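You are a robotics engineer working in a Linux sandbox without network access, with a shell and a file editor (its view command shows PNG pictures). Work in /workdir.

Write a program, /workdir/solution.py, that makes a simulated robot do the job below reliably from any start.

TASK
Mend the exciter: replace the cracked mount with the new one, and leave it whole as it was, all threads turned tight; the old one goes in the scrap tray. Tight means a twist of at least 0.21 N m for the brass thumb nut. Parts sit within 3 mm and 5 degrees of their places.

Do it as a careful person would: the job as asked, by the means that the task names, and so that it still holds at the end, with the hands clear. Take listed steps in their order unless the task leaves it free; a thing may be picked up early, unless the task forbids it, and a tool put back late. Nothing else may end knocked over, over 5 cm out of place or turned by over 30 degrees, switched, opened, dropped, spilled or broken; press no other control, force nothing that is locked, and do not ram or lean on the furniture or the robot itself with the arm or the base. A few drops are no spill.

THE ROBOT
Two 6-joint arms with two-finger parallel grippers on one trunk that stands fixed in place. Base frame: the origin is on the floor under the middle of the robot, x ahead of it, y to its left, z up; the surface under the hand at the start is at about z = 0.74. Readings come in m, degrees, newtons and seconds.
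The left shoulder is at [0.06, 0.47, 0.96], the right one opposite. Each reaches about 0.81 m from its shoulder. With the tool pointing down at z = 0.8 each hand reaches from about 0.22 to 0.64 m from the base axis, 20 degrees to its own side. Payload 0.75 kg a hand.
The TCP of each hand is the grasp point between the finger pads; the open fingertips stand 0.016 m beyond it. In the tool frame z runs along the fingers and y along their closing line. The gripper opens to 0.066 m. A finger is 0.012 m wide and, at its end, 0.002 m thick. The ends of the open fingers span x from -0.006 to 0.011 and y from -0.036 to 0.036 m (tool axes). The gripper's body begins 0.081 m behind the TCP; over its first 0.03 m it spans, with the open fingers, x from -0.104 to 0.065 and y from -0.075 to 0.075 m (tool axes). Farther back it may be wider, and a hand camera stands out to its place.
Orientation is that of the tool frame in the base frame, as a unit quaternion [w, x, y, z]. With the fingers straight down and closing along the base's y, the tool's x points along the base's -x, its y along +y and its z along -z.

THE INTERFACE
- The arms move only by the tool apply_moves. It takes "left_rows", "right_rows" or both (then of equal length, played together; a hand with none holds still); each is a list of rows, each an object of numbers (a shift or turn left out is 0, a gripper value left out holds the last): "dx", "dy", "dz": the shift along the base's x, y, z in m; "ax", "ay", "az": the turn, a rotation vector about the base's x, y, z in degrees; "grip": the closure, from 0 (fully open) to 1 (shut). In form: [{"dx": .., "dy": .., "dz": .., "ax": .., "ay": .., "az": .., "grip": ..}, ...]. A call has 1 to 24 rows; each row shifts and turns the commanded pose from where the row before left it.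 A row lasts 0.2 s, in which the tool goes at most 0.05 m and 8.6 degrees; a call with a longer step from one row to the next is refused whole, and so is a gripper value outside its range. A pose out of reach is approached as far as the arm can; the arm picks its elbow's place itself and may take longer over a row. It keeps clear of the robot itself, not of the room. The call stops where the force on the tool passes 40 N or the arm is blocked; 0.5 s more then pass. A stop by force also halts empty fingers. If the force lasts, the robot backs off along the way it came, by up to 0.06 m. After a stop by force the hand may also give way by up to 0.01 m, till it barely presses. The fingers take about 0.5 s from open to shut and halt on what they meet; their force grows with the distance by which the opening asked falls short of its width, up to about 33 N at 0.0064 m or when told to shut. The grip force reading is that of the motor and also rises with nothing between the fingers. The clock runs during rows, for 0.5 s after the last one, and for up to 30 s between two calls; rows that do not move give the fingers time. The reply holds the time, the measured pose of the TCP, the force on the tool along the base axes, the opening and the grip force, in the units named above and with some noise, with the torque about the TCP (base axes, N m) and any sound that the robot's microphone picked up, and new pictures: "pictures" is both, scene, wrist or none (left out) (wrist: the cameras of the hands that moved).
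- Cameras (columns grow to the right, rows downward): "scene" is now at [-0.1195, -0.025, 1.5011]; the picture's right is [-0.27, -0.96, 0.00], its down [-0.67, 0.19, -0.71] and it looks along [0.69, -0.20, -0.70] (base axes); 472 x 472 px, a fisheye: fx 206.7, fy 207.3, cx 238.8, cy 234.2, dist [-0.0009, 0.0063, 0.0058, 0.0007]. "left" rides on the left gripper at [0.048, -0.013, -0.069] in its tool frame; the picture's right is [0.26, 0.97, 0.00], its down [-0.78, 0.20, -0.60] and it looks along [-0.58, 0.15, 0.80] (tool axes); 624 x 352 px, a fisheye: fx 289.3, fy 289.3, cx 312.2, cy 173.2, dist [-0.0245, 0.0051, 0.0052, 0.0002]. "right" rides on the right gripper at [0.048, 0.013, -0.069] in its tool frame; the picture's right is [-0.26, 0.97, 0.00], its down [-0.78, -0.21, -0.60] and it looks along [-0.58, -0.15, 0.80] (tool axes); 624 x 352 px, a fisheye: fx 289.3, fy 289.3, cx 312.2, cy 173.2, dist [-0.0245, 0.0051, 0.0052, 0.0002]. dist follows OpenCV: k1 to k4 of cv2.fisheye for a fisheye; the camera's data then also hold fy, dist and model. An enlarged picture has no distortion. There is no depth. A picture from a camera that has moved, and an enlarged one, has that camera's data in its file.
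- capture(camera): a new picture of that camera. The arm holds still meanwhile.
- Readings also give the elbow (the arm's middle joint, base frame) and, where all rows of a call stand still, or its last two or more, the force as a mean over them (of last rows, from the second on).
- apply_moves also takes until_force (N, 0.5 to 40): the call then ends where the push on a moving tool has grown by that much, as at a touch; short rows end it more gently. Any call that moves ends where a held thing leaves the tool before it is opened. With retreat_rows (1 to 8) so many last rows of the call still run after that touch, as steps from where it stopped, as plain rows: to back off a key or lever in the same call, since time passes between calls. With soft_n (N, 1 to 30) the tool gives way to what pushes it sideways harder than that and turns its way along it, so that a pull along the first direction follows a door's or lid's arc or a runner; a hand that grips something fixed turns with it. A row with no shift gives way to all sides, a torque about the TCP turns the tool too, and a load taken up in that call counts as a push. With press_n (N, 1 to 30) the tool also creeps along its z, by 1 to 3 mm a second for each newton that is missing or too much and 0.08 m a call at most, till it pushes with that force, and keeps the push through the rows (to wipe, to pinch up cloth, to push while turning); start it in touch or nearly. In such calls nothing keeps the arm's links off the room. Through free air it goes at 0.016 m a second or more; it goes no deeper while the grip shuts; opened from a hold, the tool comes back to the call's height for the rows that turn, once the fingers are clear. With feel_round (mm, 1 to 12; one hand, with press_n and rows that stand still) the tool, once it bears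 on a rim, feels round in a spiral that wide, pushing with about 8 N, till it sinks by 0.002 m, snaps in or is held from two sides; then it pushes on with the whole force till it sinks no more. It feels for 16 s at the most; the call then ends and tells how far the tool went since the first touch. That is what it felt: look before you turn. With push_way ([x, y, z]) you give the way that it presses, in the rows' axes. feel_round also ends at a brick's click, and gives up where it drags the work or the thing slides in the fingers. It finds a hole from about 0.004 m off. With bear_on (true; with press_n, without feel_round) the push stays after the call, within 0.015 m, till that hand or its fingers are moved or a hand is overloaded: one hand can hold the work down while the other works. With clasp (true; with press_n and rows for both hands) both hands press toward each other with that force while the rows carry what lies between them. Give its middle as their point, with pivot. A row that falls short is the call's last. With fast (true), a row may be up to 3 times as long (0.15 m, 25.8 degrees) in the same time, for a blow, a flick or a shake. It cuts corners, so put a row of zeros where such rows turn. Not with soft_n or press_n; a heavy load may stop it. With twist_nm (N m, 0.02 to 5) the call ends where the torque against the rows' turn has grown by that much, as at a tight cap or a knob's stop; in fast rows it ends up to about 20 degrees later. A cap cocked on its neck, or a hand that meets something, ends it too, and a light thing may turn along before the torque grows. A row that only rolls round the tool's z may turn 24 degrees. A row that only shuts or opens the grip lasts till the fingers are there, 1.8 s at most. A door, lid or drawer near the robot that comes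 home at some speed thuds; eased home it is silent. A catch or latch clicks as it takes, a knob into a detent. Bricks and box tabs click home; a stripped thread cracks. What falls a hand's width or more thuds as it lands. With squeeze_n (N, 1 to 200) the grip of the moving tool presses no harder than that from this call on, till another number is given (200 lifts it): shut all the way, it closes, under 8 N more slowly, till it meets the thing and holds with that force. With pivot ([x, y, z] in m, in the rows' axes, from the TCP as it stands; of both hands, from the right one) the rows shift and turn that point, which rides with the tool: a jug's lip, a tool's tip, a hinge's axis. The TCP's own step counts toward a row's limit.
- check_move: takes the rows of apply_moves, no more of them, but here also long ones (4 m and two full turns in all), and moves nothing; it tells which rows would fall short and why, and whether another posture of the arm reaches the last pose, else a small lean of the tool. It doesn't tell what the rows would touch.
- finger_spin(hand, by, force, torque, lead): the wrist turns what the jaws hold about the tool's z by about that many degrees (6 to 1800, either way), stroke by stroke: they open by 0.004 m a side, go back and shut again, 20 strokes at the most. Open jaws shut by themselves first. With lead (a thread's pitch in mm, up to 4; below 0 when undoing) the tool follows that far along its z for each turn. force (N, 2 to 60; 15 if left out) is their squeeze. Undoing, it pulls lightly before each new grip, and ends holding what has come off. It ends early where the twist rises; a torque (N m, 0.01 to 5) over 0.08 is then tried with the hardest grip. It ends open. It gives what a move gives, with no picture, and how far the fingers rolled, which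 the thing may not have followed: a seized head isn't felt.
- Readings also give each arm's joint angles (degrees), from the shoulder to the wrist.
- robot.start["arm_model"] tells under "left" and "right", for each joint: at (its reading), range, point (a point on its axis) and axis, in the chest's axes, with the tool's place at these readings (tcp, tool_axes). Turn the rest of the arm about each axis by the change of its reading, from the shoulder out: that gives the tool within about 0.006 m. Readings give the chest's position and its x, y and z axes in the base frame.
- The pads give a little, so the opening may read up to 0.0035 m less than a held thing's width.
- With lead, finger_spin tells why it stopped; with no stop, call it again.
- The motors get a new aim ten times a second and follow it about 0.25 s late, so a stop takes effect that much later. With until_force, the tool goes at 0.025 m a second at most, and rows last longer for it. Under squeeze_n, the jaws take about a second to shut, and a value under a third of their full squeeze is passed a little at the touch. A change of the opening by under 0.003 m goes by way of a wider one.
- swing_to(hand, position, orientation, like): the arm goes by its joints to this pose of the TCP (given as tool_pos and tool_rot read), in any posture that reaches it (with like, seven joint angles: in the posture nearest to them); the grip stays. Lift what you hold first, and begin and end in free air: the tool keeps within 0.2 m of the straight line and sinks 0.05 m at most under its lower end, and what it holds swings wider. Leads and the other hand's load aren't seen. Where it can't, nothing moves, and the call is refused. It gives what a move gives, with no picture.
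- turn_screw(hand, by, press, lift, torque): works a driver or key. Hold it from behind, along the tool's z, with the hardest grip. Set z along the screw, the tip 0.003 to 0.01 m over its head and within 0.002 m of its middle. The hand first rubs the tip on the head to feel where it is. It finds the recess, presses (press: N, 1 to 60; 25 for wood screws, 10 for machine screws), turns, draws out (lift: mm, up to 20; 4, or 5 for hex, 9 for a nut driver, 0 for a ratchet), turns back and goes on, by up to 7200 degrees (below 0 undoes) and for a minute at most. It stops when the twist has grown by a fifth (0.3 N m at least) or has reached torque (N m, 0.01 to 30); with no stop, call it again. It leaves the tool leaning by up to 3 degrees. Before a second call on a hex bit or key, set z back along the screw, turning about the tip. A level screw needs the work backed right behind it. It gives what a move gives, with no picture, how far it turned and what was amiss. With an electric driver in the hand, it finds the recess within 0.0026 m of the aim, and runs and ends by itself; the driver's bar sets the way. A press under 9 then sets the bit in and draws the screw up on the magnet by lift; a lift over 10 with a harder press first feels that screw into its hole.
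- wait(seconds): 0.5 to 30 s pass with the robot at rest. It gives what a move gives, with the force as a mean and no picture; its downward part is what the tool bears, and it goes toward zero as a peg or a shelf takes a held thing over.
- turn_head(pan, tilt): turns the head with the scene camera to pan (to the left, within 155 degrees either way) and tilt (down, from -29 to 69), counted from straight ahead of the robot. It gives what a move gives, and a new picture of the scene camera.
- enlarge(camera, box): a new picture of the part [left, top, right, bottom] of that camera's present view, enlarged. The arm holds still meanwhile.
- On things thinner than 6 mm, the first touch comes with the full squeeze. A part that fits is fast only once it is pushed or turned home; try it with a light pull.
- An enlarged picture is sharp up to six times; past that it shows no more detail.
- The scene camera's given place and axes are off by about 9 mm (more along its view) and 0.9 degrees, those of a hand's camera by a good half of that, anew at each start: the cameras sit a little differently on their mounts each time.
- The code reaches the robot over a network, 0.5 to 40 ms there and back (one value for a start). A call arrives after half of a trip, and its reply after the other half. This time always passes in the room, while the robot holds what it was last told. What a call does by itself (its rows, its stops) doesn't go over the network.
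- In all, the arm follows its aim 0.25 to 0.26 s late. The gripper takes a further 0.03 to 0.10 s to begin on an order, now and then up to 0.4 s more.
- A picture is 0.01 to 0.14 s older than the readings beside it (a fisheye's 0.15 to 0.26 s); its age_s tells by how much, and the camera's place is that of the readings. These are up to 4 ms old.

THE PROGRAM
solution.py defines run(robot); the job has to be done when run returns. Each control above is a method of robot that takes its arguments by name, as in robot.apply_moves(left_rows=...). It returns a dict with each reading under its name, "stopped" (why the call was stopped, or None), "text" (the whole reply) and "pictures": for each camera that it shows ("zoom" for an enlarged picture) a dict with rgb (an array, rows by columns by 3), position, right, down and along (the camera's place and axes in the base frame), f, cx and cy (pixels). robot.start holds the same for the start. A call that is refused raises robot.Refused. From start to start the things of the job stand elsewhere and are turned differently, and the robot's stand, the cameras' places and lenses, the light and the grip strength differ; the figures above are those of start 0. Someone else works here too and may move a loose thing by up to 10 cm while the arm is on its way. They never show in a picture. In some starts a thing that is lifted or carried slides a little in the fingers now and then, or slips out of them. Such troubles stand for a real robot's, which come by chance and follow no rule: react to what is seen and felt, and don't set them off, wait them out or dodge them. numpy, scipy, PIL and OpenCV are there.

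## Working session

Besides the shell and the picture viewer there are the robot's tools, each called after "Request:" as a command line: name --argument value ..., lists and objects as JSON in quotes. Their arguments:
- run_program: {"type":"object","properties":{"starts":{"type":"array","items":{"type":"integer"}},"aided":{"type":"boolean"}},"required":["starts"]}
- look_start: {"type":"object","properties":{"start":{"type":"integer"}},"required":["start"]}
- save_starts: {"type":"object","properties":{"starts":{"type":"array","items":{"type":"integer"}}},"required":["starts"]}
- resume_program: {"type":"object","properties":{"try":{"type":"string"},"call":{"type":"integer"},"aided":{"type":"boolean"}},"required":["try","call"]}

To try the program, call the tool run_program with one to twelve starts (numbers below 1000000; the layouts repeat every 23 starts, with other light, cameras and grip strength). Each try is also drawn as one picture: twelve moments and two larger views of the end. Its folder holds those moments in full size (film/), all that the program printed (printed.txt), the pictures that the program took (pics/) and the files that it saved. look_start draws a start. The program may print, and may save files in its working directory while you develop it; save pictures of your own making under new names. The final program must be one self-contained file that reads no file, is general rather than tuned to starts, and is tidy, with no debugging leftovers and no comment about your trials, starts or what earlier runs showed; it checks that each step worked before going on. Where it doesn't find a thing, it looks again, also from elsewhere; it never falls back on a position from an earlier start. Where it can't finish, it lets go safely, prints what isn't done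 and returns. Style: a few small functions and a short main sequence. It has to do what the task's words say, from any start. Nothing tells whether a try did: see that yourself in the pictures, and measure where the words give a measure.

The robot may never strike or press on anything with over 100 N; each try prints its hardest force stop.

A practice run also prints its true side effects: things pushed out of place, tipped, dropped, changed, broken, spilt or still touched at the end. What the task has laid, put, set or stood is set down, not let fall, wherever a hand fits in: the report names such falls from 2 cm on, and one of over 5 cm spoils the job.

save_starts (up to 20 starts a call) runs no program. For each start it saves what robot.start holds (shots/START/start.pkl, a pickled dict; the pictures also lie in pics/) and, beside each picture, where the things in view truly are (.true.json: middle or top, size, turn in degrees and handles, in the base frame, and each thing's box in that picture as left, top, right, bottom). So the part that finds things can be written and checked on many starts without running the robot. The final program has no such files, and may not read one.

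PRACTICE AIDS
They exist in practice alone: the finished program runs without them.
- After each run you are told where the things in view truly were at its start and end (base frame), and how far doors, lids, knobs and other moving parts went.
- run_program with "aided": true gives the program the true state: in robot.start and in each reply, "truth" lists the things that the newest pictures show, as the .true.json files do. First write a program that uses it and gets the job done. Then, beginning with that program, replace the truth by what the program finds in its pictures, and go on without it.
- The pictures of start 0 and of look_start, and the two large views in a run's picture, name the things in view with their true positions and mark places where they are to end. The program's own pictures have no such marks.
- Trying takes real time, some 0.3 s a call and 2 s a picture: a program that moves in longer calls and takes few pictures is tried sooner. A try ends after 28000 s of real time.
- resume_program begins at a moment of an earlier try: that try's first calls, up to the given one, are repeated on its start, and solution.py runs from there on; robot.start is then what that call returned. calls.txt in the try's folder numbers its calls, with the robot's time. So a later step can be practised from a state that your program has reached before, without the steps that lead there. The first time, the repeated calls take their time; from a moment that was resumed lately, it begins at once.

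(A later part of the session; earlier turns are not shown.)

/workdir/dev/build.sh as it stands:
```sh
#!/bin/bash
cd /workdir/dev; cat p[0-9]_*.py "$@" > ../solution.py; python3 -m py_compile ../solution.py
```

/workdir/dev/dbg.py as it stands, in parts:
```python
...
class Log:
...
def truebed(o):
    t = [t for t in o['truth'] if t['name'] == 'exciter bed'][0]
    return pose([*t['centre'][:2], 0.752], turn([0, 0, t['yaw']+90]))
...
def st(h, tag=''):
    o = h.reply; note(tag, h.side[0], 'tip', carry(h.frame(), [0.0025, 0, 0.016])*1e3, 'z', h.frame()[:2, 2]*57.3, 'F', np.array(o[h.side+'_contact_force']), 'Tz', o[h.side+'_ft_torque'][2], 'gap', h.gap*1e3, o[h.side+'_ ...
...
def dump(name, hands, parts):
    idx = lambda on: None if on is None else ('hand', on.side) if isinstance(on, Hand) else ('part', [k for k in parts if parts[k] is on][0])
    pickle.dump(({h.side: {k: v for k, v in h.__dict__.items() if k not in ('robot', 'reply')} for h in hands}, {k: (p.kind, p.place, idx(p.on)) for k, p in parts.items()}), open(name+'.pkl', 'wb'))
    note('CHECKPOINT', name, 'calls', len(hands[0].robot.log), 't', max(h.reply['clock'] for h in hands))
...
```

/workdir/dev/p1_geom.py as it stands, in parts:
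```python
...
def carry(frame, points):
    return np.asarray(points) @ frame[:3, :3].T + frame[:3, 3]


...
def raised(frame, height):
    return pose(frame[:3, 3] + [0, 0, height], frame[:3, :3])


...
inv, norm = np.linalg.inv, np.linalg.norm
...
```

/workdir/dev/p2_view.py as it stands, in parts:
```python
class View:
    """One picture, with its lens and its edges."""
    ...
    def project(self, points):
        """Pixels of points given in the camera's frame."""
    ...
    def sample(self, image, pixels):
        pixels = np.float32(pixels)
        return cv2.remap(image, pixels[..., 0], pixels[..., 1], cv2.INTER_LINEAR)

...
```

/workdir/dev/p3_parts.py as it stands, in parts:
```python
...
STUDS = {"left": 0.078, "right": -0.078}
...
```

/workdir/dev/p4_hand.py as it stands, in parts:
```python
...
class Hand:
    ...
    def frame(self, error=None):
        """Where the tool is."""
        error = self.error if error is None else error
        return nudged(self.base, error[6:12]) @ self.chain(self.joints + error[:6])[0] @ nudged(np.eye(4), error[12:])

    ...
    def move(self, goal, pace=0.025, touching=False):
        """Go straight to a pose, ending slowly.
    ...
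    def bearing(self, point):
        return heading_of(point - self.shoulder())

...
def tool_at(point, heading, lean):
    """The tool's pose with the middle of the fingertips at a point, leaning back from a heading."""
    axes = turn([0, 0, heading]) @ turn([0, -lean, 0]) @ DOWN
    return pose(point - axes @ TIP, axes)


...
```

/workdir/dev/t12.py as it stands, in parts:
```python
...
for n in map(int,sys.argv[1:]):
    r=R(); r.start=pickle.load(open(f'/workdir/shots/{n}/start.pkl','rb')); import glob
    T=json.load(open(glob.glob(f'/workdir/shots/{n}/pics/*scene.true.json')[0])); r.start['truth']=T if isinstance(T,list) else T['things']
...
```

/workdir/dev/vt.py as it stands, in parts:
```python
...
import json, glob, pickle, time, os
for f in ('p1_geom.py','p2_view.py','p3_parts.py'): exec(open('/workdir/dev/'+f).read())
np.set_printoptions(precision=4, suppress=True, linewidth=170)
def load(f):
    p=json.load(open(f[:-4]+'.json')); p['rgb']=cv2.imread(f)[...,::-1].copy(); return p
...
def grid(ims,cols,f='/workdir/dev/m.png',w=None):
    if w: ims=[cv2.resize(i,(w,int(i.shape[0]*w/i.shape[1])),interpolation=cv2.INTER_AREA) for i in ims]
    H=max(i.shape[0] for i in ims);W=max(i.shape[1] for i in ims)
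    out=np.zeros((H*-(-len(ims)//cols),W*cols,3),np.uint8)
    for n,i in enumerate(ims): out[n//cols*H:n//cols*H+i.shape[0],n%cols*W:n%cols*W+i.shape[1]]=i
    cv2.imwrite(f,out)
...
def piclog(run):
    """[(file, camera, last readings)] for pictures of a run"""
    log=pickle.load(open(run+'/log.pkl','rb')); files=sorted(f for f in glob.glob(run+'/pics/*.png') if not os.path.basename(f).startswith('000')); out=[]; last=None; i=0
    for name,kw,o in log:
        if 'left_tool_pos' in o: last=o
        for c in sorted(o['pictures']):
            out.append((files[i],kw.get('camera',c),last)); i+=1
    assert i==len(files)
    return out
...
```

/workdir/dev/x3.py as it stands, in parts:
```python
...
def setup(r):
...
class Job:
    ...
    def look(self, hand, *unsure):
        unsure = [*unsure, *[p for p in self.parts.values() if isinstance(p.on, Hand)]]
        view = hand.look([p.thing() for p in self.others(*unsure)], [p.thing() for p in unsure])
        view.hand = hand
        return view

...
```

```bash
cd /workdir/runs/024_start11; cut -c1-215 notes.txt | sed 's/ sag \[[^]]*\] fr \[[^]]*\]//' | grep -v '^   settle' | awk '/CHECKPOINT off/{f=1} /CHECKPOINT scrapped/{f=0} !f || !/^   mv/'
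```

```text
RESUME /workdir/runs/020_start11/bare.pkl 5.72
SPOT platform 29.78 [120.0 220.0] 15.00
PLAN platform [120.0 220.0 0.0] 15.00 5.14 left 30 -90.38 -75.00
   mv l - short [-0.0 -0.0 0.1 0.2 -0.2 -0.2] ways [-1.0 -1.0] dq [-5.2 -5.4] q3 62 miss [-0.1 -0.7 0.1 -0.2 -0.0 -0.2] 
   mv l - short [0.1 -0.1 -0.0 0.3 0.1 -0.0] ways [1.0 -1.0] dq [8.8 -15.7] q3 46 miss [-0.9 -1.2 2.2 -0.3 0.1 -0.1] 
look left [0.3 -0.1 -0.5 1.1 0.3 0.5] 0.67
  locate bed [0.0 -0.0 -0.0 -0.0 -0.0 0.0] -> [-0.6 0.3 -0.1] 0.81
   mv l S short [-0.0 -0.1 0.1 0.0 0.0 0.1] ways [0.0 1.0] dq [0.1 5.6] q3 52 miss [-0.1 0.6 0.6 0.3 0.6 0.1] 
look left [0.2 0.3 -0.5 0.0 0.1 0.4] 0.66
  locate bed [0.0 -0.1 -0.1 0.0 -0.0 -0.1] -> [-0.5 0.3 -0.1] 0.68
   mv l - short [0.1 0.1 -0.4 0.2 0.6 -0.0] ways [1.0 1.0] dq [2.8 2.0] q3 53 miss [-1.5 -1.3 1.1 -0.1 0.3 -0.3] 
at l tip [-1.0 1.0 61.1] z [-0.2 -28.8] F [-7.9 6.7 -0.5] Tz 0.14 gap 56.20 0.00 q6 -67 t 446.9 
shut l tip [-1.0 0.8 61.2] z [-0.1 -28.6] F [-6.4 5.7 0.8] Tz 0.09 gap 41.20 33.40 q6 -67 t 448.2 
   mv l - short [-0.0 0.1 -0.4 0.5 0.4 0.1] ways [0.0 -1.0] dq [-0.1 -10.5] q3 43 miss [-0.6 -0.9 1.2 -2.3 -2.3 0.1] [0.0 -0.8 -0.7 0.2 0.1 0.1]
lift l tip [-1.0 2.3 113.0] z [-2.2 -26.6] F [-9.3 6.7 -8.5] Tz 0.11 gap 41.20 33.30 q6 -60 t 451.0 
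look left [-2.0 0.2 -0.6 0.3 -0.4 -0.0] 0.82
  locate platform [-0.3 -0.6 1.0 -0.4 0.2 -0.1] -> [-2.2 2.2 90.8] 0.75
  inhand [-0.3 6.7 37.5 -22.9 -23.4 -87.9]
   mv l S short [0.0 0.0 -0.2 0.0 0.2 0.4] ways [0.0 -1.0] dq [-0.0 -3.5] q3 40 miss [-0.3 -0.5 1.2 -0.3 -0.1 0.3] [0.0 -0.8 -0.8 0.2 0.2 0.2]
   mv l - short [0.1 0.1 1.1 0.2 -0.6 -0.1] ways [0.0 0.0] dq [-0.1 -1.8] q3 39 miss [-1.9 -0.7 -7.0 -1.5 -6.1 0.2] [0.0 -0.8 -0.8 0.3 0.2 0.2]
   mv l - short [0.1 -0.4 0.9 0.1 -0.7 0.1] ways [0.0 1.0] dq [0.4 18.7] q3 58 miss [-0.9 0.1 -0.6 -0.0 -1.3 0.4] [0.0 -0.8 -0.4 0.3 -0.1 0.2]
look left [1.2 -0.3 1.8 -0.3 0.2 0.5] 0.42
  locate platform [-0.1 0.1 -0.2 0.2 0.0 -0.1] -> [120.0 220.2 20.4] 0.71
   mv l S short [0.0 0.1 0.4 -0.2 -0.2 -0.2] ways [0.0 1.0] dq [-0.1 5.0] q3 62 miss [-1.7 0.9 -3.4 0.3 1.8 -0.2] [0.0 -0.8 -0.4 0.3 -0.1 0.2]
down l tip [121.8 219.9 22.0] z [9.3 -27.6] F [17.5 -1.7 -0.7] Tz -0.27 gap 41.20 32.30 q6 -81 t 465.1 
  part [2.9 -1.1 -0.5] 1.80
   mv l - short [0.0 0.0 0.2 0.1 -0.2 -0.3] ways [-1.0 -1.0] dq [-4.1 -1.5] q3 60 miss [-0.3 -0.3 -1.1 -0.0 -0.1 -0.1] 
look left [4.4 -1.0 3.3 -0.2 -0.1 0.0] 0.55
  locate platform [3.6 -1.4 0.1 -0.0 -0.0 0.4] -> [126.5 217.5 0.1] 0.79
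CHECKPOINT off calls 22 t 469.90
SPOT mount 9.05 [-80.0 -10.0] 0.00
PLAN mount [-80.0 -10.0 0.0] 0.00 0.94 left 20 -40.89 -22.63
look left [-2.2 0.7 -1.0 0.0 0.2 0.1] 0.62
  locate bed [0.9 -0.1 -0.3 -0.0 -0.0 0.5] -> [0.3 0.2 -0.4] 0.85
look left [0.4 0.5 -0.6 0.1 0.1 0.2] 0.64
  locate bed [0.3 -0.1 -0.1 0.0 -0.0 0.1] -> [0.6 0.1 -0.5] 0.84
at l tip [0.0 78.4 25.9] z [14.8 -12.8] F [1.8 -1.7 3.8] Tz -0.04 gap 54.40 0.10 q6 -4 t 487.2 
shut l tip [0.1 78.4 25.5] z [14.9 -12.9] F [0.2 0.5 5.9] Tz -0.01 gap 38.70 32.60 q6 -4 t 488.5 
lift l tip [-1.5 78.1 101.9] z [14.5 -13.0] F [-0.9 0.2 -7.8] Tz -0.01 gap 38.70 33.60 q6 -4 t 491.9 
look left [2.4 -2.4 -1.0 -0.3 0.0 -0.5] 0.70
  locate mount [0.8 -0.3 0.2 -0.2 -0.9 0.0] -> [1.5 74.9 89.9] 0.86
  inhand [-3.0 2.6 27.8 -7.4 -18.2 -40.5]
look left [1.8 0.7 -0.8 0.3 0.5 -0.2] 0.62
  locate mount [-0.1 0.0 0.0 -0.0 0.1 -0.0] -> [-79.6 -9.2 17.7] 0.89
down l tip [-80.8 -10.6 10.7] z [17.3 -7.8] F [1.8 -2.4 8.7] Tz 0.14 gap 38.70 32.60 q6 41 t 504.9 
  part [0.2 -0.8 -1.1] 0.11
look left [-0.1 0.3 -0.4 0.1 0.2 -0.1] 0.59
  locate mount [-1.1 0.6 -0.2 -0.0 -0.0 0.0] -> [-80.9 -10.2 -0.2] 0.66
PLAN mount [-25.0 -245.0 4.0] 0.00 1.02 right 20 38.28 15.34
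look right [0.6 0.9 -1.6 -0.0 -0.2 -0.2] 0.58
  locate mount [0.2 -0.2 -0.1 -0.0 0.0 0.0] -> [-80.7 -10.3 -0.3] 0.71
look right [0.1 -0.6 0.5 -0.0 0.0 0.1] 0.64
  locate mount [0.1 -0.2 -0.2 -0.0 0.0 -0.0] -> [-80.6 -10.6 -0.5] 0.78
at r tip [-80.8 -11.3 12.6] z [15.4 11.9] F [-0.3 -1.4 3.6] Tz -0.02 gap 54.10 0.00 q6 24 t 530.2 
shut r tip [-80.8 -10.8 12.6] z [15.5 12.0] F [0.1 2.5 5.7] Tz -0.09 gap 35.90 32.80 q6 24 t 531.5 
lift r tip [-81.3 -10.1 32.2] z [15.3 12.1] F [0.6 0.7 -7.5] Tz 0.06 gap 35.90 33.30 q6 23 t 533.4 
look right [0.1 -0.3 -0.2 -0.1 0.0 -0.0] 0.62
  locate mount [1.4 0.9 -1.1 -0.1 -0.6 -0.0] -> [-79.7 -9.0 18.4] 0.92
  inhand [-4.6 -1.7 30.1 3.7 -19.4 19.5]
look right [-2.1 -0.0 1.8 0.0 0.5 0.1] 0.52
  locate mount [0.1 0.1 -0.1 -0.0 -0.0 -0.1] -> [-25.6 -245.4 26.2] 0.85
down r tip [-25.4 -243.9 18.4] z [18.7 5.8] F [-5.8 -1.9 8.5] Tz -0.08 gap 35.90 33.00 q6 29 t 547.7 
  part [1.5 1.7 0.2] 0.51
look right [-1.3 -2.5 -0.3 0.7 -0.3 0.5] 0.60
  locate mount [-1.7 -1.1 -0.1 0.0 -0.0 -0.0] -> [-25.1 -244.3 3.9] 0.88
CHECKPOINT scrapped calls 66 t 552.90
FIT mount 0.62 left 15 -27.88 -40.89
   mv r - short [0.0 0.0 -0.2 -0.1 0.2 -0.3] ways [-1.0 0.0] dq [-34.1 12.5] q3 117 miss [0.4 -0.3 0.8 -0.1 -0.0 0.3] 
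   mv l - short [-0.0 0.0 0.2 -0.0 -0.3 0.3] ways [1.0 -1.0] dq [21.9 -6.0] q3 110 miss [0.1 0.1 -0.7 -0.1 -0.1 0.3] 
   mv l - short [0.1 -0.0 0.5 -0.7 -0.3 0.5] ways [1.0 1.0] dq [5.7 2.8] q3 113 miss [-1.4 1.8 -1.6 0.4 -0.0 0.0] 
look left [0.6 -1.5 2.9 -0.3 -0.5 0.1] 0.65
  locate mount [-0.8 -1.1 -0.0 0.0 -0.0 -0.0] -> [-59.8 254.9 -0.0] 0.08
   mv l - short [0.0 0.0 0.2 -0.2 -0.1 0.2] ways [1.0 1.0] dq [4.2 1.5] q3 115 miss [-1.1 0.6 -1.2 0.2 0.1 0.0] 
look left [-0.8 0.0 0.2 -0.1 -0.1 0.1] 0.64
  locate mount [0.7 -2.9 0.0 0.0 -0.0 0.0] -> [-58.3 253.1 0.0] 0.07
   mv l - short [-0.1 0.1 0.0 0.1 -0.1 -0.2] ways [1.0 1.0] dq [2.7 0.3] q3 115 miss [-0.2 0.3 -0.7 -0.0 0.1 -0.0] 
at l tip [-59.3 255.9 13.6] z [13.2 -6.9] F [0.8 -0.4 4.4] Tz -0.04 gap 53.40 0.00 q6 -3 t 570.6 
shut l tip [-58.7 256.2 13.1] z [13.4 -6.9] F [1.5 -0.8 4.4] Tz 0.02 gap 0.00 23.40 q6 -3 t 572.1 
   mv l - short [0.0 -0.2 -0.0 -0.5 0.1 0.6] ways [-1.0 -1.0] dq [-2.7 -0.4] q3 115 miss [0.4 0.4 1.2 0.2 -0.1 0.1] 
lift l tip [-59.1 255.8 31.9] z [13.3 -7.0] F [-1.6 0.9 -7.0] Tz 0.02 gap 0.00 23.10 q6 -3 t 574.1 
look left [-0.6 2.0 0.7 0.0 0.2 -0.0] 0.67
  locate mount [1.0 -2.8 0.8 6.2 1.4 -0.1] -> [-58.7 254.2 20.8] 0.21
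  inhand [-1.3 1.0 29.2 -3.5 -15.0 -27.7]
   mv l - short [-0.0 0.1 -0.0 0.3 -0.1 -0.6] ways [-1.0 -1.0] dq [-10.9 -4.9] q3 110 miss [0.4 -0.6 -0.1 -0.1 -0.1 -0.4] 
   mv l - short [0.0 0.1 -0.5 -0.1 0.5 0.0] ways [1.0 -1.0] dq [27.0 -43.7] q3 66 miss [0.5 -0.5 1.4 0.1 -0.0 -0.1] 
   mv l S short [-0.0 -0.0 0.3 0.0 -0.4 -0.1] ways [0.0 1.0] dq [0.0 1.4] q3 68 miss [0.0 0.2 -1.5 0.5 0.7 -0.0] 
look left [-0.4 -0.4 -1.5 -0.2 0.0 0.1] 0.70
  locate bed [1.0 -1.4 0.0 -0.0 -0.0 -1.1] -> [1.6 -1.4 -0.5] 0.77
  locate mount [2.3 -2.0 2.7 3.3 3.8 -0.0] -> [2.4 75.0 103.3] 0.12
high l tip [0.4 77.3 113.8] z [12.1 -10.4] F [5.4 -4.6 1.1] Tz 0.04 gap 0.00 23.80 q6 -2 t 584.1 
  part [-2.6 0.4 22.1] [-0.5 0.7] -11.90 [[-53, 200, 12, 127, 0], [2, -80, 26, -91, 0]]
   mv l - short [0.1 0.0 -0.2 -0.1 0.5 0.1] ways [1.0 -1.0] dq [2.2 -0.8] q3 67 miss [-0.9 0.4 0.3 0.3 0.2 0.0] 
look left [-0.0 0.1 0.1 -0.0 0.0 0.0] 0.75
  locate bed [0.1 -0.2 -0.1 -0.0 0.0 -0.1] -> [1.7 -1.5 -0.6] 0.73
  locate mount [3.1 -1.8 3.0 3.2 2.5 0.0] -> [6.9 74.2 87.4] 0.12
aim l tip [4.2 76.3 97.6] z [11.7 -10.0] F [-8.2 7.7 1.2] Tz 0.03 gap 0.00 23.40 q6 -2 t 587.4 
  part [0.9 -0.4 6.0] [-0.1 0.4] -11.87 [[-53, 200, 12, 127, 0], [2, -80, 26, -91, 0]]
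aimed l tip [4.2 76.3 97.6] z [11.7 -10.0] F [-8.2 7.7 1.2] Tz 0.03 gap 0.00 23.40 q6 -2 t 587.4 
  part [0.9 -0.4 6.0] [-0.1 0.4] -11.87 [[-53, 200, 12, 127, 0], [2, -80, 26, -91, 0]]
   mv l S short [-0.0 0.0 0.1 0.1 -0.2 -0.1] ways [0.0 1.0] dq [-0.0 2.5] q3 69 miss [-0.2 -0.3 -0.5 0.9 1.1 -0.1] 
try l tip [3.9 76.6 86.1] z [12.6 -10.5] F [7.1 -6.5 2.2] Tz -0.03 gap 0.00 23.30 q6 -2 t 589.9 
  part [0.8 -0.2 -5.5] [-1.0 0.9] -11.81 [[-53, 200, 12, 127, 0], [2, -80, 26, -91, 0]]
look left [0.2 -0.3 0.1 -0.0 0.0 -0.1] 0.75
  locate bed [0.0 -0.1 -0.0 -0.0 0.0 -0.1] -> [1.7 -1.6 -0.6] 0.71
  locate mount [3.4 -2.1 3.1 2.6 2.6 -0.0] -> [7.0 74.0 75.1] 0.15
in l tip [3.8 76.4 85.2] z [12.6 -10.6] F [7.3 -5.5 1.1] Tz -0.03 gap 0.00 23.50 q6 -2 t 590.6 
  part [0.5 -0.2 -6.3] [-1.0 0.9] -11.79 [[-53, 200, 12, 127, 0], [2, -80, 26, -91, 0]]
STOPPED stopped in row 10 (left hand): the force on the tool passed its limit at 40 N (the readings are from after the stop); the commanded pose is now the measured one
```

```bash
cd /workdir/dev; export OMP_NUM_THREADS=1 OPENBLAS_NUM_THREADS=1; cat > /tmp/a.py <<'E'
import sys; sys.path.insert(0,'/workdir/dev')
from vt import *
ims=[]
for n in list(range(20)):
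    s=pickle.load(open(f'/workdir/shots/{n}/start.pkl','rb')); T=json.load(open(f'/workdir/shots/{n}/pics/000_scene.true.json')); T=T if isinstance(T,list) else T['things']
    b=[t for t in T if t['name']=='exciter bed']; m=[t for t in T if t['name']=='mount' and t['centre'][2]<.772]; y=[t for t in T if t['name']=='scrap tray' and 'centre' in t]
    print(n,[ (t['centre'],t['yaw']) for t in b],[(np.round(np.subtract(t['centre'],b[0]['centre']),3).tolist(),t['tilt']) for t in m+y] if b else '', np.round(s['left_tool_pos'],2), np.round(s['right_tool_pos'],2), s['head pan, tilt'])
    v=View(s['pictures']['scene']); X,Y=np.meshgrid(np.arange(.85,.15,-.003),np.arange(.6,-.6,-.003),indexing='ij')
    im=v.sample(v.rgb,v.project(carry(inv(v.pose),np.dstack([X,Y,0*X+.752]))))[...,::-1].copy(); cv2.putText(im,str(n),(5,20),0,.6,(0,255,255)); ims.append(im)
grid(ims,4)
E
python /tmp/a.py; ls ../runs/*/pics/*zoom.png | head
```

```text
0 [([0.495, -0.085, 0.791], -90.0)] [([-0.114, 0.202, -0.032], 24), ([-0.025, -0.245, -0.024], 0)] [0.34 0.1  1.05] [ 0.36 -0.21  1.04] [-16.0, 44.4]
1 [([0.494, 0.021, 0.791], -92.0)] [([-0.101, 0.265, -0.03], 38), ([-0.032, -0.244, -0.024], 0)] [0.3  0.19 1.09] [ 0.33 -0.13  1.03] [10.7, 49.1]
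2 [([0.493, -0.011, 0.791], -91.0)] [([-0.114, 0.04, -0.032], 23), ([-0.028, -0.245, -0.024], 0)] [0.32 0.14 1.02] [ 0.3  -0.18  1.1 ] [-9.9, 40.7]
3 [([0.495, 0.015, 0.791], -90.0)] [([-0.097, 0.27, -0.027], 0)] [0.33 0.14 1.05] [ 0.34 -0.7   1.04] [13.6, 68.8]
4 [([0.495, 0.015, 0.791], -90.0)] [([-0.114, 0.254, -0.032], 24), ([-0.025, -0.245, -0.024], 0)] [0.32 0.15 1.06] [ 0.27 -0.12  1.08] [-25.9, 68.8]
5 [([0.49, 0.025, 0.791], -91.0)] [([-0.067, 0.269, -0.027], 0), ([-0.03, -0.244, -0.024], 0)] [0.38 0.18 1.  ] [ 0.33 -0.13  1.06] [16.6, 43.6]
6 [([0.493, 0.014, 0.791], -90.0)] [([-0.101, 0.259, -0.027], 0), ([-0.024, -0.246, -0.024], 0)] [0.31 0.17 1.06] [ 0.26 -0.12  1.08] [24.0, 44.6]
7 [([0.493, -0.077, 0.791], -90.0)] [([-0.032, 0.28, -0.027], 0), ([-0.027, -0.244, -0.024], 0)] [0.28 0.07 1.06] [ 0.31 -0.16  1.1 ] [-22.9, 60.2]
8 [([0.492, 0.024, 0.791], -90.0)] [([-0.039, 0.253, -0.027], 0), ([-0.027, -0.245, -0.024], 0)] [0.35 0.22 1.03] [ 0.32 -0.15  1.04] [18.5, 57.9]
9 [([0.499, -0.079, 0.791], -92.0)] [([-0.052, 0.257, -0.027], 0), ([-0.032, -0.245, -0.024], 0)] [0.28 0.05 1.04] [ 0.34 -0.24  1.04] [-31.6, 62.7]
10 [([0.549, 0.152, 0.791], -89.0)] [([-0.078, 0.26, -0.027], 0)] [0.35 0.33 1.09] [ 0.39 -0.63  0.98] [8.5, 60.3]
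11 [([0.495, 0.015, 0.791], -90.0)] [([-0.059, 0.256, -0.027], 0), ([-0.025, -0.245, -0.024], 0)] [0.32 0.14 1.06] [ 0.33 -0.13  1.05] [-9.9, 35.7]
12 [([0.553, 0.139, 0.791], -91.0)] [([-0.073, 0.261, -0.027], 0), ([-0.03, -0.245, -0.024], 0)] [0.35 0.3  1.08] [ 0.35 -0.04  0.99] [36.5, 35.8]
13 [([0.495, 0.015, 0.791], -90.0)] [([-0.116, 0.115, -0.033], 21), ([-0.025, -0.245, -0.024], 0)] [0.33 0.13 1.  ] [ 0.34 -0.11  1.04] [-12.2, 29.4]
14 [([0.49, -0.072, 0.791], -91.0)] [([-0.094, 0.272, -0.027], 0), ([-0.027, -0.245, -0.024], 0)] [0.35 0.07 0.99] [ 0.32 -0.16  1.04] [-19.5, 50.6]
15 [([0.494, -0.011, 0.791], -89.0)] [([-0.053, 0.293, -0.027], 0), ([-0.02, -0.245, -0.024], 0)] [0.33 0.13 1.  ] [ 0.28 -0.08  1.07] [8.0, 68.8]
16 [([0.491, 0.032, 0.791], -92.0)] [([-0.111, 0.265, -0.033], 21), ([-0.035, -0.244, -0.024], 0)] [0.31 0.17 1.06] [ 0.34 -0.11  1.04] [-25.3, 52.8]
17 [([0.495, 0.023, 0.791], -89.0)] [([-0.047, 0.265, -0.027], 0), ([-0.019, -0.246, -0.024], 0)] [0.32 0.15 1.06] [ 0.33 -0.13  1.05] [5.4, 46.4]
18 [([0.492, 0.024, 0.791], -90.0)] [([-0.098, 0.278, -0.027], 0), ([-0.023, -0.246, -0.024], 0)] [0.32 0.15 1.03] [ 0.34 -0.09  1.03] [16.8, 65.2]
19 [([0.495, 0.015, 0.791], -90.0)] [([-0.111, 0.26, -0.031], 28), ([-0.025, -0.245, -0.024], 0)] [0.3  0.19 1.1 ] [ 0.34 -0.11  1.  ] [20.9, 29.5]
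../runs/003_start0/pics/002_zoom.png
../runs/003_start0/pics/003_zoom.png
../runs/003_start0/pics/004_zoom.png
../runs/003_start0/pics/005_zoom.png
../runs/005_start0/pics/009_zoom.png
../runs/005_start0/pics/010_zoom.png
../runs/005_start0/pics/063_zoom.png
../runs/007_start0/pics/004_zoom.png
../runs/007_start0/pics/188_zoom.png
../runs/007_start0/pics/243_zoom.png
```

View /workdir/dev/m.png

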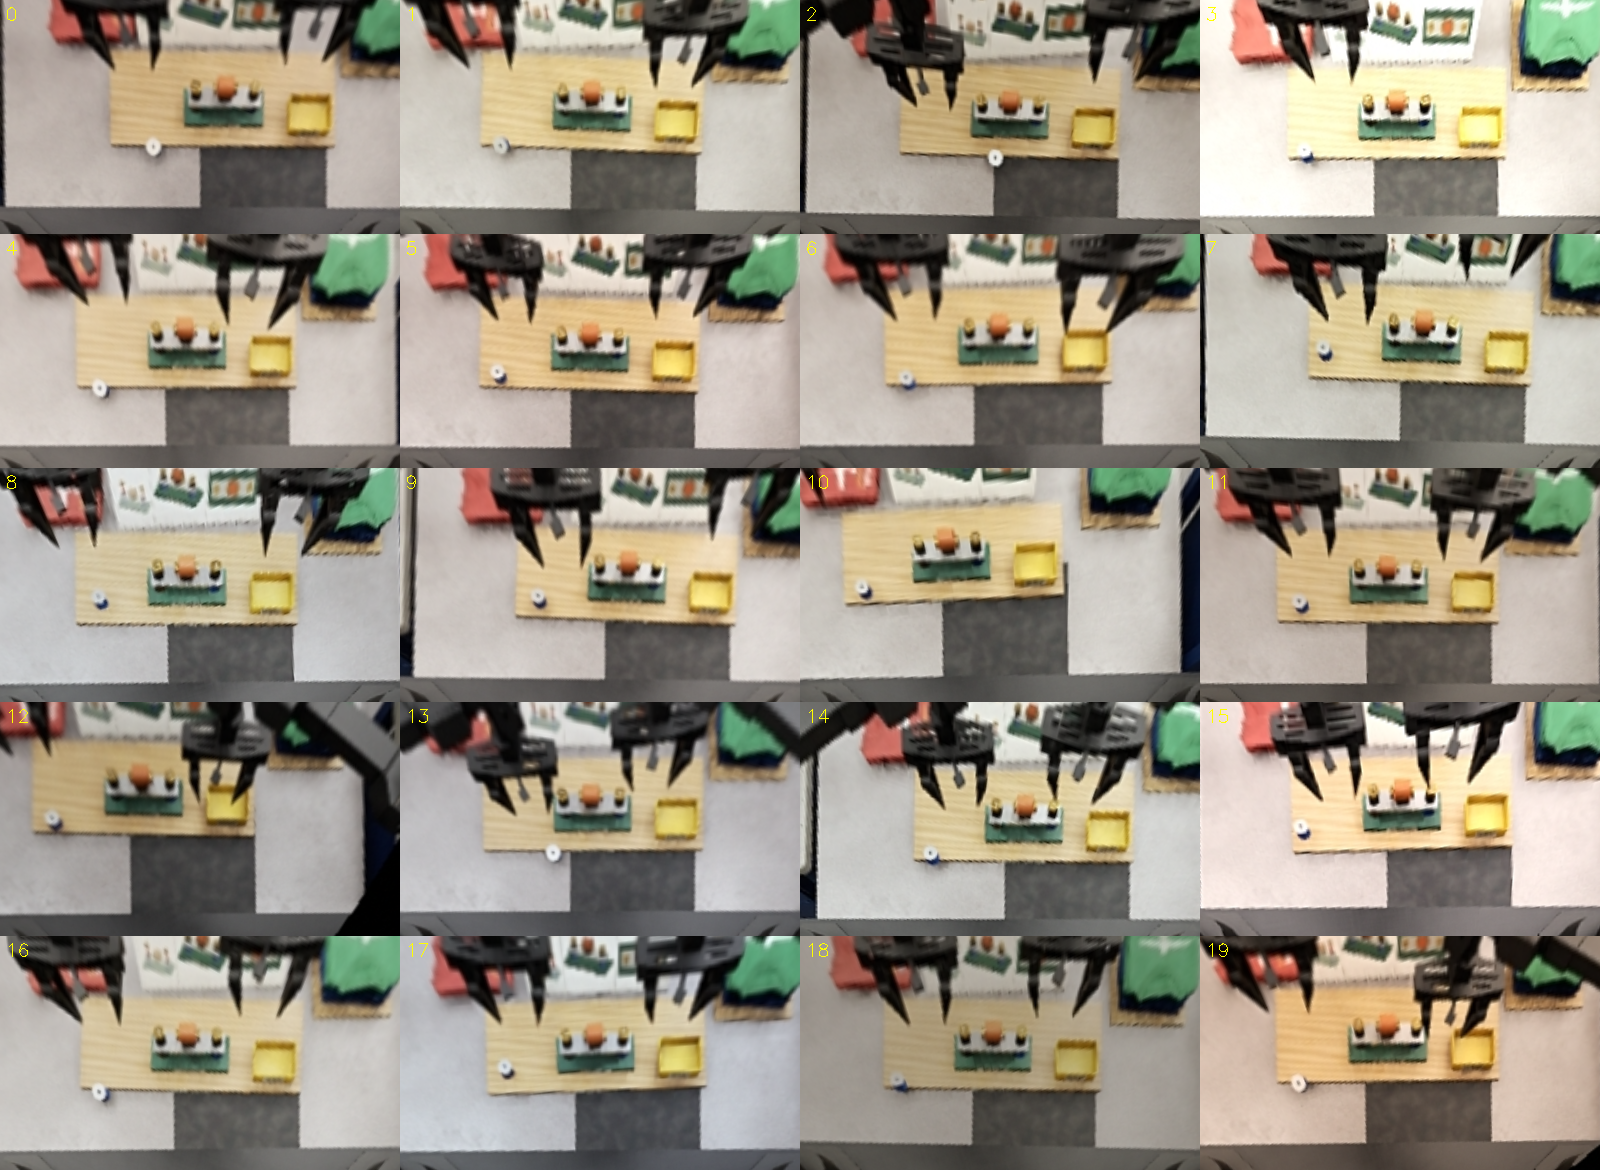

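```bash
cd /workdir/dev; cat ../runs/005_start0/pics/009_zoom.json; python -c "
import cv2;print(cv2.imread('../runs/005_start0/pics/009_zoom.png').shape)"; cat > e17.py <<'E'
def run(robot):
    r = Log(robot); hands, P = setup(r); J = Job(hands, P); V = {}
    try:
        for h in hands.values():
            side = np.sign(STUDS[h.side]); h.move(raised(h.frame(), 0.03))
            h.move(tool_at(carry(h.base, [0.3, 0.4 * side, 1.0]), -10 * side, 0), pace=0.04); st(h, 'rest')
        o = r.turn_head(pan=0, tilt=50); V['wide'] = o['pictures']['scene']; v = View(V['wide']); base = hands['left'].base
        def zoom(lo, hi):
            u = v.project(carry(inv(base @ v.pose), [(x, y, z) for x in (lo[0], hi[0]) for y in (lo[1], hi[1]) for z in (0, .08)]))
            return r.enlarge(camera='scene', box=[*u.min(0).astype(int).tolist(), *u.max(0).astype(int).tolist()])['pictures']['zoom']
        V['zoom'] = zoom((-.2, -.42), (.2, .42)); V['zoom2'] = zoom((-.2, 0), (.1, .4))
        h = hands['left']; m = P['new mount'].frame()[:3, 3]
        for k, (dx, z) in enumerate(((0, .16), (0, .08))):
            h.move(tool_at(m*[1, 1, 0]+[dx, 0, z], h.bearing(m), 15)); view = J.look(h, P['new mount']); V['hand%d' % k] = (h.reply['pictures']['left'], view.pose, h.frame(), h.gap)
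        V['base'] = base; V['truth'] = r.start['truth']; V['mount'] = P['new mount'].frame()
        pickle.dump(V, open('views.dat', 'wb'))
    except Exception as e:
        import traceback; print(traceback.format_exc()[-300:])
E
./build.sh dbg.py x3.py e17.py
```

```text
{"position": [0.4173, -0.2083, 0.9258], "right": [-0.3685, 0.9214, 0.1238], "down": [0.4905, 0.0796, 0.8678], "along": [0.7897, 0.3805, -0.4813], "f": 748.9, "cx": 312.5, "cy": 560.7, "age_s": 0.18}(624, 624, 3)
```

Request:
run_program --starts '[1,2,3,7,10,12,16,18]' --aided true

```text
start 1: the program ran to its end; ended at 26 s after 15 calls; force stops 0; side effects: none; picture: runs/025_start1/film.png
truly, at the start (base frame, m): exciter bed middle [0.494, 0.021, 0.791], turned -92.0 degrees; motor platform middle [0.494, 0.021, 0.817], turned -92.0 degrees; mount middle [0.393, 0.286, 0.761], turned -104.0 degrees; top bush middle [0.496, 0.099, 0.805], turned -92.0 degrees; mount middle [0.492, -0.057, 0.778], turned -92.0 degrees; top bush middle [0.492, -0.057, 0.805], turned -92.0 degrees; brass thumb nut middle [0.496, 0.099, 0.82], turned -92.0 degrees; brass thumb nut middle [0.492, -0.057, 0.82], turned -92.0 degrees; cracked mount middle [0.496, 0.099, 0.778], turned -92.0 degrees; scrap tray top [0.462, -0.223, 0.756], turned -92.0 degrees; scrap tray middle [0.462, -0.223, 0.767], turned -92.0 degrees; exciter repair board middle [0.529, 0.02, 0.746], turned -92.0 degrees
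truly, at the end (base frame, m): exciter bed middle [0.494, 0.021, 0.791], turned -92.0 degrees; motor platform middle [0.494, 0.021, 0.817], turned -92.0 degrees; mount middle [0.393, 0.286, 0.761], turned -104.0 degrees; top bush middle [0.496, 0.099, 0.805], turned -92.0 degrees; brass thumb nut middle [0.496, 0.099, 0.82], turned -92.0 degrees; brass thumb nut middle [0.492, -0.057, 0.82], turned -92.0 degrees; cracked mount middle [0.496, 0.099, 0.778], turned -92.0 degrees; scrap tray top [0.462, -0.223, 0.756], turned -92.0 degrees; exciter repair board middle [0.529, 0.02, 0.746], turned -92.0 degrees; scrap tray middle [0.462, -0.223, 0.767], turned -92.0 degrees; red t-shirt middle [0.786, 0.385, 0.751]

start 2: the program ran to its end; ended at 24 s after 15 calls; force stops 0; side effects: none; picture: runs/025_start2/film.png
truly, at the start (base frame, m): exciter bed middle [0.493, -0.011, 0.791], turned -91.0 degrees; motor platform middle [0.493, -0.011, 0.817], turned -91.0 degrees; mount middle [0.379, 0.029, 0.759], turned -176.0 degrees; top bush middle [0.494, 0.067, 0.805], turned -91.0 degrees; mount middle [0.492, -0.089, 0.778], turned -91.0 degrees; top bush middle [0.492, -0.089, 0.805], turned -91.0 degrees; brass thumb nut middle [0.494, 0.067, 0.82], turned -91.0 degrees; brass thumb nut middle [0.492, -0.089, 0.82], turned -91.0 degrees; cracked mount middle [0.494, 0.067, 0.778], turned -91.0 degrees; scrap tray top [0.465, -0.256, 0.756], turned -91.0 degrees; exciter repair board middle [0.528, -0.012, 0.746], turned -91.0 degrees; scrap tray middle [0.465, -0.256, 0.767], turned -91.0 degrees
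truly, at the end (base frame, m): exciter bed middle [0.493, -0.011, 0.791], turned -91.0 degrees; motor platform middle [0.493, -0.011, 0.817], turned -91.0 degrees; mount middle [0.379, 0.029, 0.759], turned -176.0 degrees; top bush middle [0.494, 0.067, 0.805], turned -91.0 degrees; mount middle [0.492, -0.089, 0.778], turned -91.0 degrees; top bush middle [0.492, -0.089, 0.805], turned -91.0 degrees; brass thumb nut middle [0.494, 0.067, 0.82], turned -91.0 degrees; brass thumb nut middle [0.492, -0.089, 0.82], turned -91.0 degrees; cracked mount middle [0.494, 0.067, 0.778], turned -91.0 degrees; scrap tray top [0.465, -0.256, 0.756], turned -91.0 degrees; exciter repair board middle [0.528, -0.012, 0.746], turned -91.0 degrees; scrap tray middle [0.465, -0.256, 0.767], turned -91.0 degrees; exciter leaflet middle [0.793, -0.043, 0.873], turned -86.0 degrees

start 3: the program ran to its end; ended at 26 s after 15 calls; force stops 0; side effects: none; picture: runs/025_start3/film.png
truly, at the start (base frame, m): exciter bed middle [0.495, 0.015, 0.791], turned -90.0 degrees; motor platform middle [0.495, 0.015, 0.817], turned -90.0 degrees; mount middle [0.398, 0.285, 0.764], turned -51.0 degrees; top bush middle [0.495, 0.093, 0.805], turned -90.0 degrees; mount middle [0.495, -0.063, 0.778], turned -90.0 degrees; brass thumb nut middle [0.495, 0.093, 0.82], turned -90.0 degrees; cracked mount middle [0.495, 0.093, 0.778], turned -90.0 degrees; scrap tray top [0.47, -0.23, 0.756], turned -90.0 degrees; exciter repair board middle [0.53, 0.015, 0.746], turned -90.0 degrees
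truly, at the end (base frame, m): exciter bed middle [0.495, 0.015, 0.791], turned -90.0 degrees; motor platform middle [0.495, 0.015, 0.817], turned -90.0 degrees; mount middle [0.398, 0.285, 0.764], turned -51.0 degrees; top bush middle [0.495, 0.093, 0.805], turned -90.0 degrees; brass thumb nut middle [0.495, 0.093, 0.82], turned -90.0 degrees; cracked mount middle [0.495, 0.093, 0.778], turned -90.0 degrees; scrap tray top [0.47, -0.23, 0.756], turned -90.0 degrees; exciter repair board middle [0.53, 0.015, 0.746], turned -90.0 degrees; scrap tray middle [0.47, -0.23, 0.767], turned -90.0 degrees; red t-shirt middle [0.786, 0.385, 0.751]

start 7: the program ran to its end; ended at 28 s after 15 calls; force stops 0; side effects: none; picture: runs/025_start7/film.png
truly, at the start (base frame, m): exciter bed middle [0.493, -0.077, 0.791], turned -90.0 degrees; motor platform middle [0.493, -0.077, 0.817], turned -90.0 degrees; mount middle [0.461, 0.203, 0.764], turned 117.0 degrees; top bush middle [0.494, 0.001, 0.805], turned -90.0 degrees; mount middle [0.493, -0.155, 0.778], turned -90.0 degrees; top bush middle [0.493, -0.155, 0.805], turned -90.0 degrees; brass thumb nut middle [0.494, 0.001, 0.82], turned -90.0 degrees; brass thumb nut middle [0.493, -0.155, 0.82], turned -90.0 degrees; cracked mount middle [0.494, 0.001, 0.778], turned -90.0 degrees; scrap tray top [0.466, -0.321, 0.756], turned -90.0 degrees; scrap tray middle [0.466, -0.321, 0.767], turned -90.0 degrees; exciter repair board middle [0.528, -0.077, 0.746], turned -90.0 degrees
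truly, at the end (base frame, m): exciter bed middle [0.493, -0.077, 0.791], turned -90.0 degrees; motor platform middle [0.493, -0.077, 0.817], turned -90.0 degrees; mount middle [0.461, 0.203, 0.764], turned 117.0 degrees; top bush middle [0.494, 0.001, 0.805], turned -90.0 degrees; brass thumb nut middle [0.494, 0.001, 0.82], turned -90.0 degrees; brass thumb nut middle [0.493, -0.155, 0.82], turned -90.0 degrees; cracked mount middle [0.494, 0.001, 0.778], turned -90.0 degrees; scrap tray top [0.466, -0.321, 0.756], turned -90.0 degrees; exciter repair board middle [0.528, -0.077, 0.746], turned -90.0 degrees; scrap tray middle [0.466, -0.321, 0.767], turned -90.0 degrees; red t-shirt middle [0.786, 0.285, 0.751]; exciter leaflet middle [0.783, -0.118, 0.873], turned -89.0 degrees

start 10: the program ran to its end; ended at 25 s after 15 calls; force stops 0; side effects: none; picture: runs/025_start10/film.png
truly, at the start (base frame, m): exciter bed middle [0.549, 0.152, 0.791], turned -89.0 degrees; motor platform middle [0.549, 0.152, 0.817], turned -89.0 degrees; mount middle [0.471, 0.412, 0.764], turned -39.0 degrees; mount middle [0.55, 0.074, 0.778], turned -89.0 degrees; top bush middle [0.55, 0.074, 0.805], turned -89.0 degrees; brass thumb nut middle [0.547, 0.23, 0.82], turned -89.0 degrees; scrap tray top [0.528, -0.093, 0.756], turned -89.0 degrees
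truly, at the end (base frame, m): exciter bed middle [0.549, 0.152, 0.791], turned -89.0 degrees; motor platform middle [0.549, 0.152, 0.817], turned -89.0 degrees; mount middle [0.471, 0.412, 0.764], turned -39.0 degrees; top bush middle [0.547, 0.23, 0.805], turned -89.0 degrees; mount middle [0.55, 0.074, 0.778], turned -89.0 degrees; top bush middle [0.55, 0.074, 0.805], turned -89.0 degrees; brass thumb nut middle [0.547, 0.23, 0.82], turned -89.0 degrees; brass thumb nut middle [0.55, 0.074, 0.82], turned -89.0 degrees; cracked mount middle [0.547, 0.23, 0.778], turned -89.0 degrees; scrap tray top [0.528, -0.093, 0.756], turned -89.0 degrees; exciter repair board middle [0.584, 0.153, 0.746], turned -89.0 degrees; red t-shirt middle [0.836, 0.485, 0.751]

start 12: the program ran to its end; ended at 23 s after 15 calls; force stops 0; side effects: none; picture: runs/025_start12/film.png
truly, at the start (base frame, m): exciter bed middle [0.553, 0.139, 0.791], turned -91.0 degrees; motor platform middle [0.553, 0.139, 0.817], turned -91.0 degrees; mount middle [0.48, 0.4, 0.764], turned 108.0 degrees; top bush middle [0.554, 0.217, 0.805], turned -91.0 degrees; mount middle [0.552, 0.061, 0.778], turned -91.0 degrees; top bush middle [0.552, 0.061, 0.805], turned -91.0 degrees; brass thumb nut middle [0.554, 0.217, 0.82], turned -91.0 degrees; brass thumb nut middle [0.552, 0.061, 0.82], turned -91.0 degrees; cracked mount middle [0.554, 0.217, 0.778], turned -91.0 degrees; scrap tray top [0.523, -0.106, 0.756], turned -91.0 degrees; scrap tray middle [0.523, -0.106, 0.767], turned -91.0 degrees; exciter repair board middle [0.588, 0.138, 0.746], turned -91.0 degrees
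truly, at the end (base frame, m): exciter bed middle [0.553, 0.139, 0.791], turned -91.0 degrees; motor platform middle [0.553, 0.139, 0.817], turned -91.0 degrees; mount middle [0.48, 0.4, 0.764], turned 108.0 degrees; top bush middle [0.554, 0.217, 0.805], turned -91.0 degrees; mount middle [0.552, 0.061, 0.778], turned -91.0 degrees; brass thumb nut middle [0.554, 0.217, 0.82], turned -91.0 degrees; cracked mount middle [0.554, 0.217, 0.778], turned -91.0 degrees; scrap tray top [0.523, -0.106, 0.756], turned -91.0 degrees; exciter repair board middle [0.588, 0.138, 0.746], turned -91.0 degrees; red t-shirt middle [0.836, 0.485, 0.751]; scrap tray middle [0.523, -0.106, 0.767], turned -91.0 degrees

start 16: the program ran to its end; ended at 23 s after 15 calls; force stops 0; side effects: none; picture: runs/025_start16/film.png
truly, at the start (base frame, m): exciter bed middle [0.491, 0.032, 0.791], turned -92.0 degrees; motor platform middle [0.491, 0.032, 0.817], turned -92.0 degrees; mount middle [0.38, 0.297, 0.758], turned 54.0 degrees; top bush middle [0.493, 0.11, 0.805], turned -92.0 degrees; mount middle [0.488, -0.046, 0.778], turned -92.0 degrees; top bush middle [0.488, -0.046, 0.805], turned -92.0 degrees; brass thumb nut middle [0.493, 0.11, 0.82], turned -92.0 degrees; brass thumb nut middle [0.488, -0.046, 0.82], turned -92.0 degrees; cracked mount middle [0.493, 0.11, 0.778], turned -92.0 degrees; scrap tray top [0.456, -0.212, 0.756], turned -92.0 degrees; scrap tray middle [0.456, -0.212, 0.767], turned -92.0 degrees; exciter repair board middle [0.526, 0.031, 0.746], turned -92.0 degrees
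truly, at the end (base frame, m): exciter bed middle [0.491, 0.032, 0.791], turned -92.0 degrees; motor platform middle [0.491, 0.032, 0.817], turned -92.0 degrees; mount middle [0.38, 0.297, 0.758], turned 54.0 degrees; top bush middle [0.493, 0.11, 0.805], turned -92.0 degrees; brass thumb nut middle [0.493, 0.11, 0.82], turned -92.0 degrees; cracked mount middle [0.493, 0.11, 0.778], turned -92.0 degrees; scrap tray top [0.456, -0.212, 0.756], turned -92.0 degrees; exciter repair board middle [0.526, 0.031, 0.746], turned -92.0 degrees; scrap tray middle [0.456, -0.212, 0.767], turned -92.0 degrees; red t-shirt middle [0.786, 0.385, 0.751]

start 18: the program ran to its end; ended at 23 s after 15 calls; force stops 0; side effects: none; picture: runs/025_start18/film.png
truly, at the start (base frame, m): exciter bed middle [0.492, 0.024, 0.791], turned -90.0 degrees; motor platform middle [0.492, 0.024, 0.817], turned -90.0 degrees; mount middle [0.394, 0.302, 0.764], turned 161.0 degrees; top bush middle [0.492, 0.102, 0.805], turned -90.0 degrees; mount middle [0.493, -0.054, 0.778], turned -90.0 degrees; top bush middle [0.493, -0.054, 0.805], turned -90.0 degrees; brass thumb nut middle [0.492, 0.102, 0.82], turned -90.0 degrees; brass thumb nut middle [0.493, -0.054, 0.82], turned -90.0 degrees; cracked mount middle [0.492, 0.102, 0.778], turned -90.0 degrees; scrap tray top [0.469, -0.222, 0.756], turned -90.0 degrees; scrap tray middle [0.469, -0.222, 0.767], turned -90.0 degrees; exciter repair board middle [0.527, 0.024, 0.746], turned -90.0 degrees
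truly, at the end (base frame, m): exciter bed middle [0.492, 0.024, 0.791], turned -90.0 degrees; motor platform middle [0.492, 0.024, 0.817], turned -90.0 degrees; mount middle [0.394, 0.302, 0.764], turned 161.0 degrees; top bush middle [0.492, 0.102, 0.805], turned -90.0 degrees; brass thumb nut middle [0.492, 0.102, 0.82], turned -90.0 degrees; cracked mount middle [0.492, 0.102, 0.778], turned -90.0 degrees; scrap tray top [0.469, -0.222, 0.756], turned -90.0 degrees; exciter repair board middle [0.527, 0.024, 0.746], turned -90.0 degrees; scrap tray middle [0.469, -0.222, 0.767], turned -90.0 degrees; red t-shirt middle [0.786, 0.385, 0.751]
```

```bash
cd /workdir/runs; ls 025_start2/pics | grep png | tr '\n' ' '; python - <<'E'
import pickle,cv2,numpy as np
rows=[]
for n in (1,2,16,18):
    V=pickle.load(open(f'025_start{n}/views.dat','rb')); a=V['zoom']['rgb']; print(a.shape,V['zoom']['f'],V['zoom2']['rgb'].shape,V['zoom2']['f'])
    ims=[a,V['hand0'][0]['rgb'],V['hand1'][0]['rgb']]
    rows.append(np.hstack([cv2.resize(i,(int(i.shape[1]*280/i.shape[0]),280),interpolation=cv2.INTER_AREA) for i in ims])[...,::-1])
W=min(r.shape[1] for r in rows); cv2.imwrite('../dev/m.png',np.vstack([r[:,:W] for r in rows]))
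E
```

```text
000_left.png 000_right.png 000_scene.png 001_left.png 003_right.png 011_scene.png 012_zoom.png 013_zoom.png 016_left.png 018_left.png (472, 472, 3) 432.5 (472, 472, 3) 888.5
(472, 472, 3) 430.6 (472, 472, 3) 903.2
(472, 472, 3) 432.3 (472, 472, 3) 879.4
(472, 472, 3) 430.6 (472, 472, 3) 886.5
```

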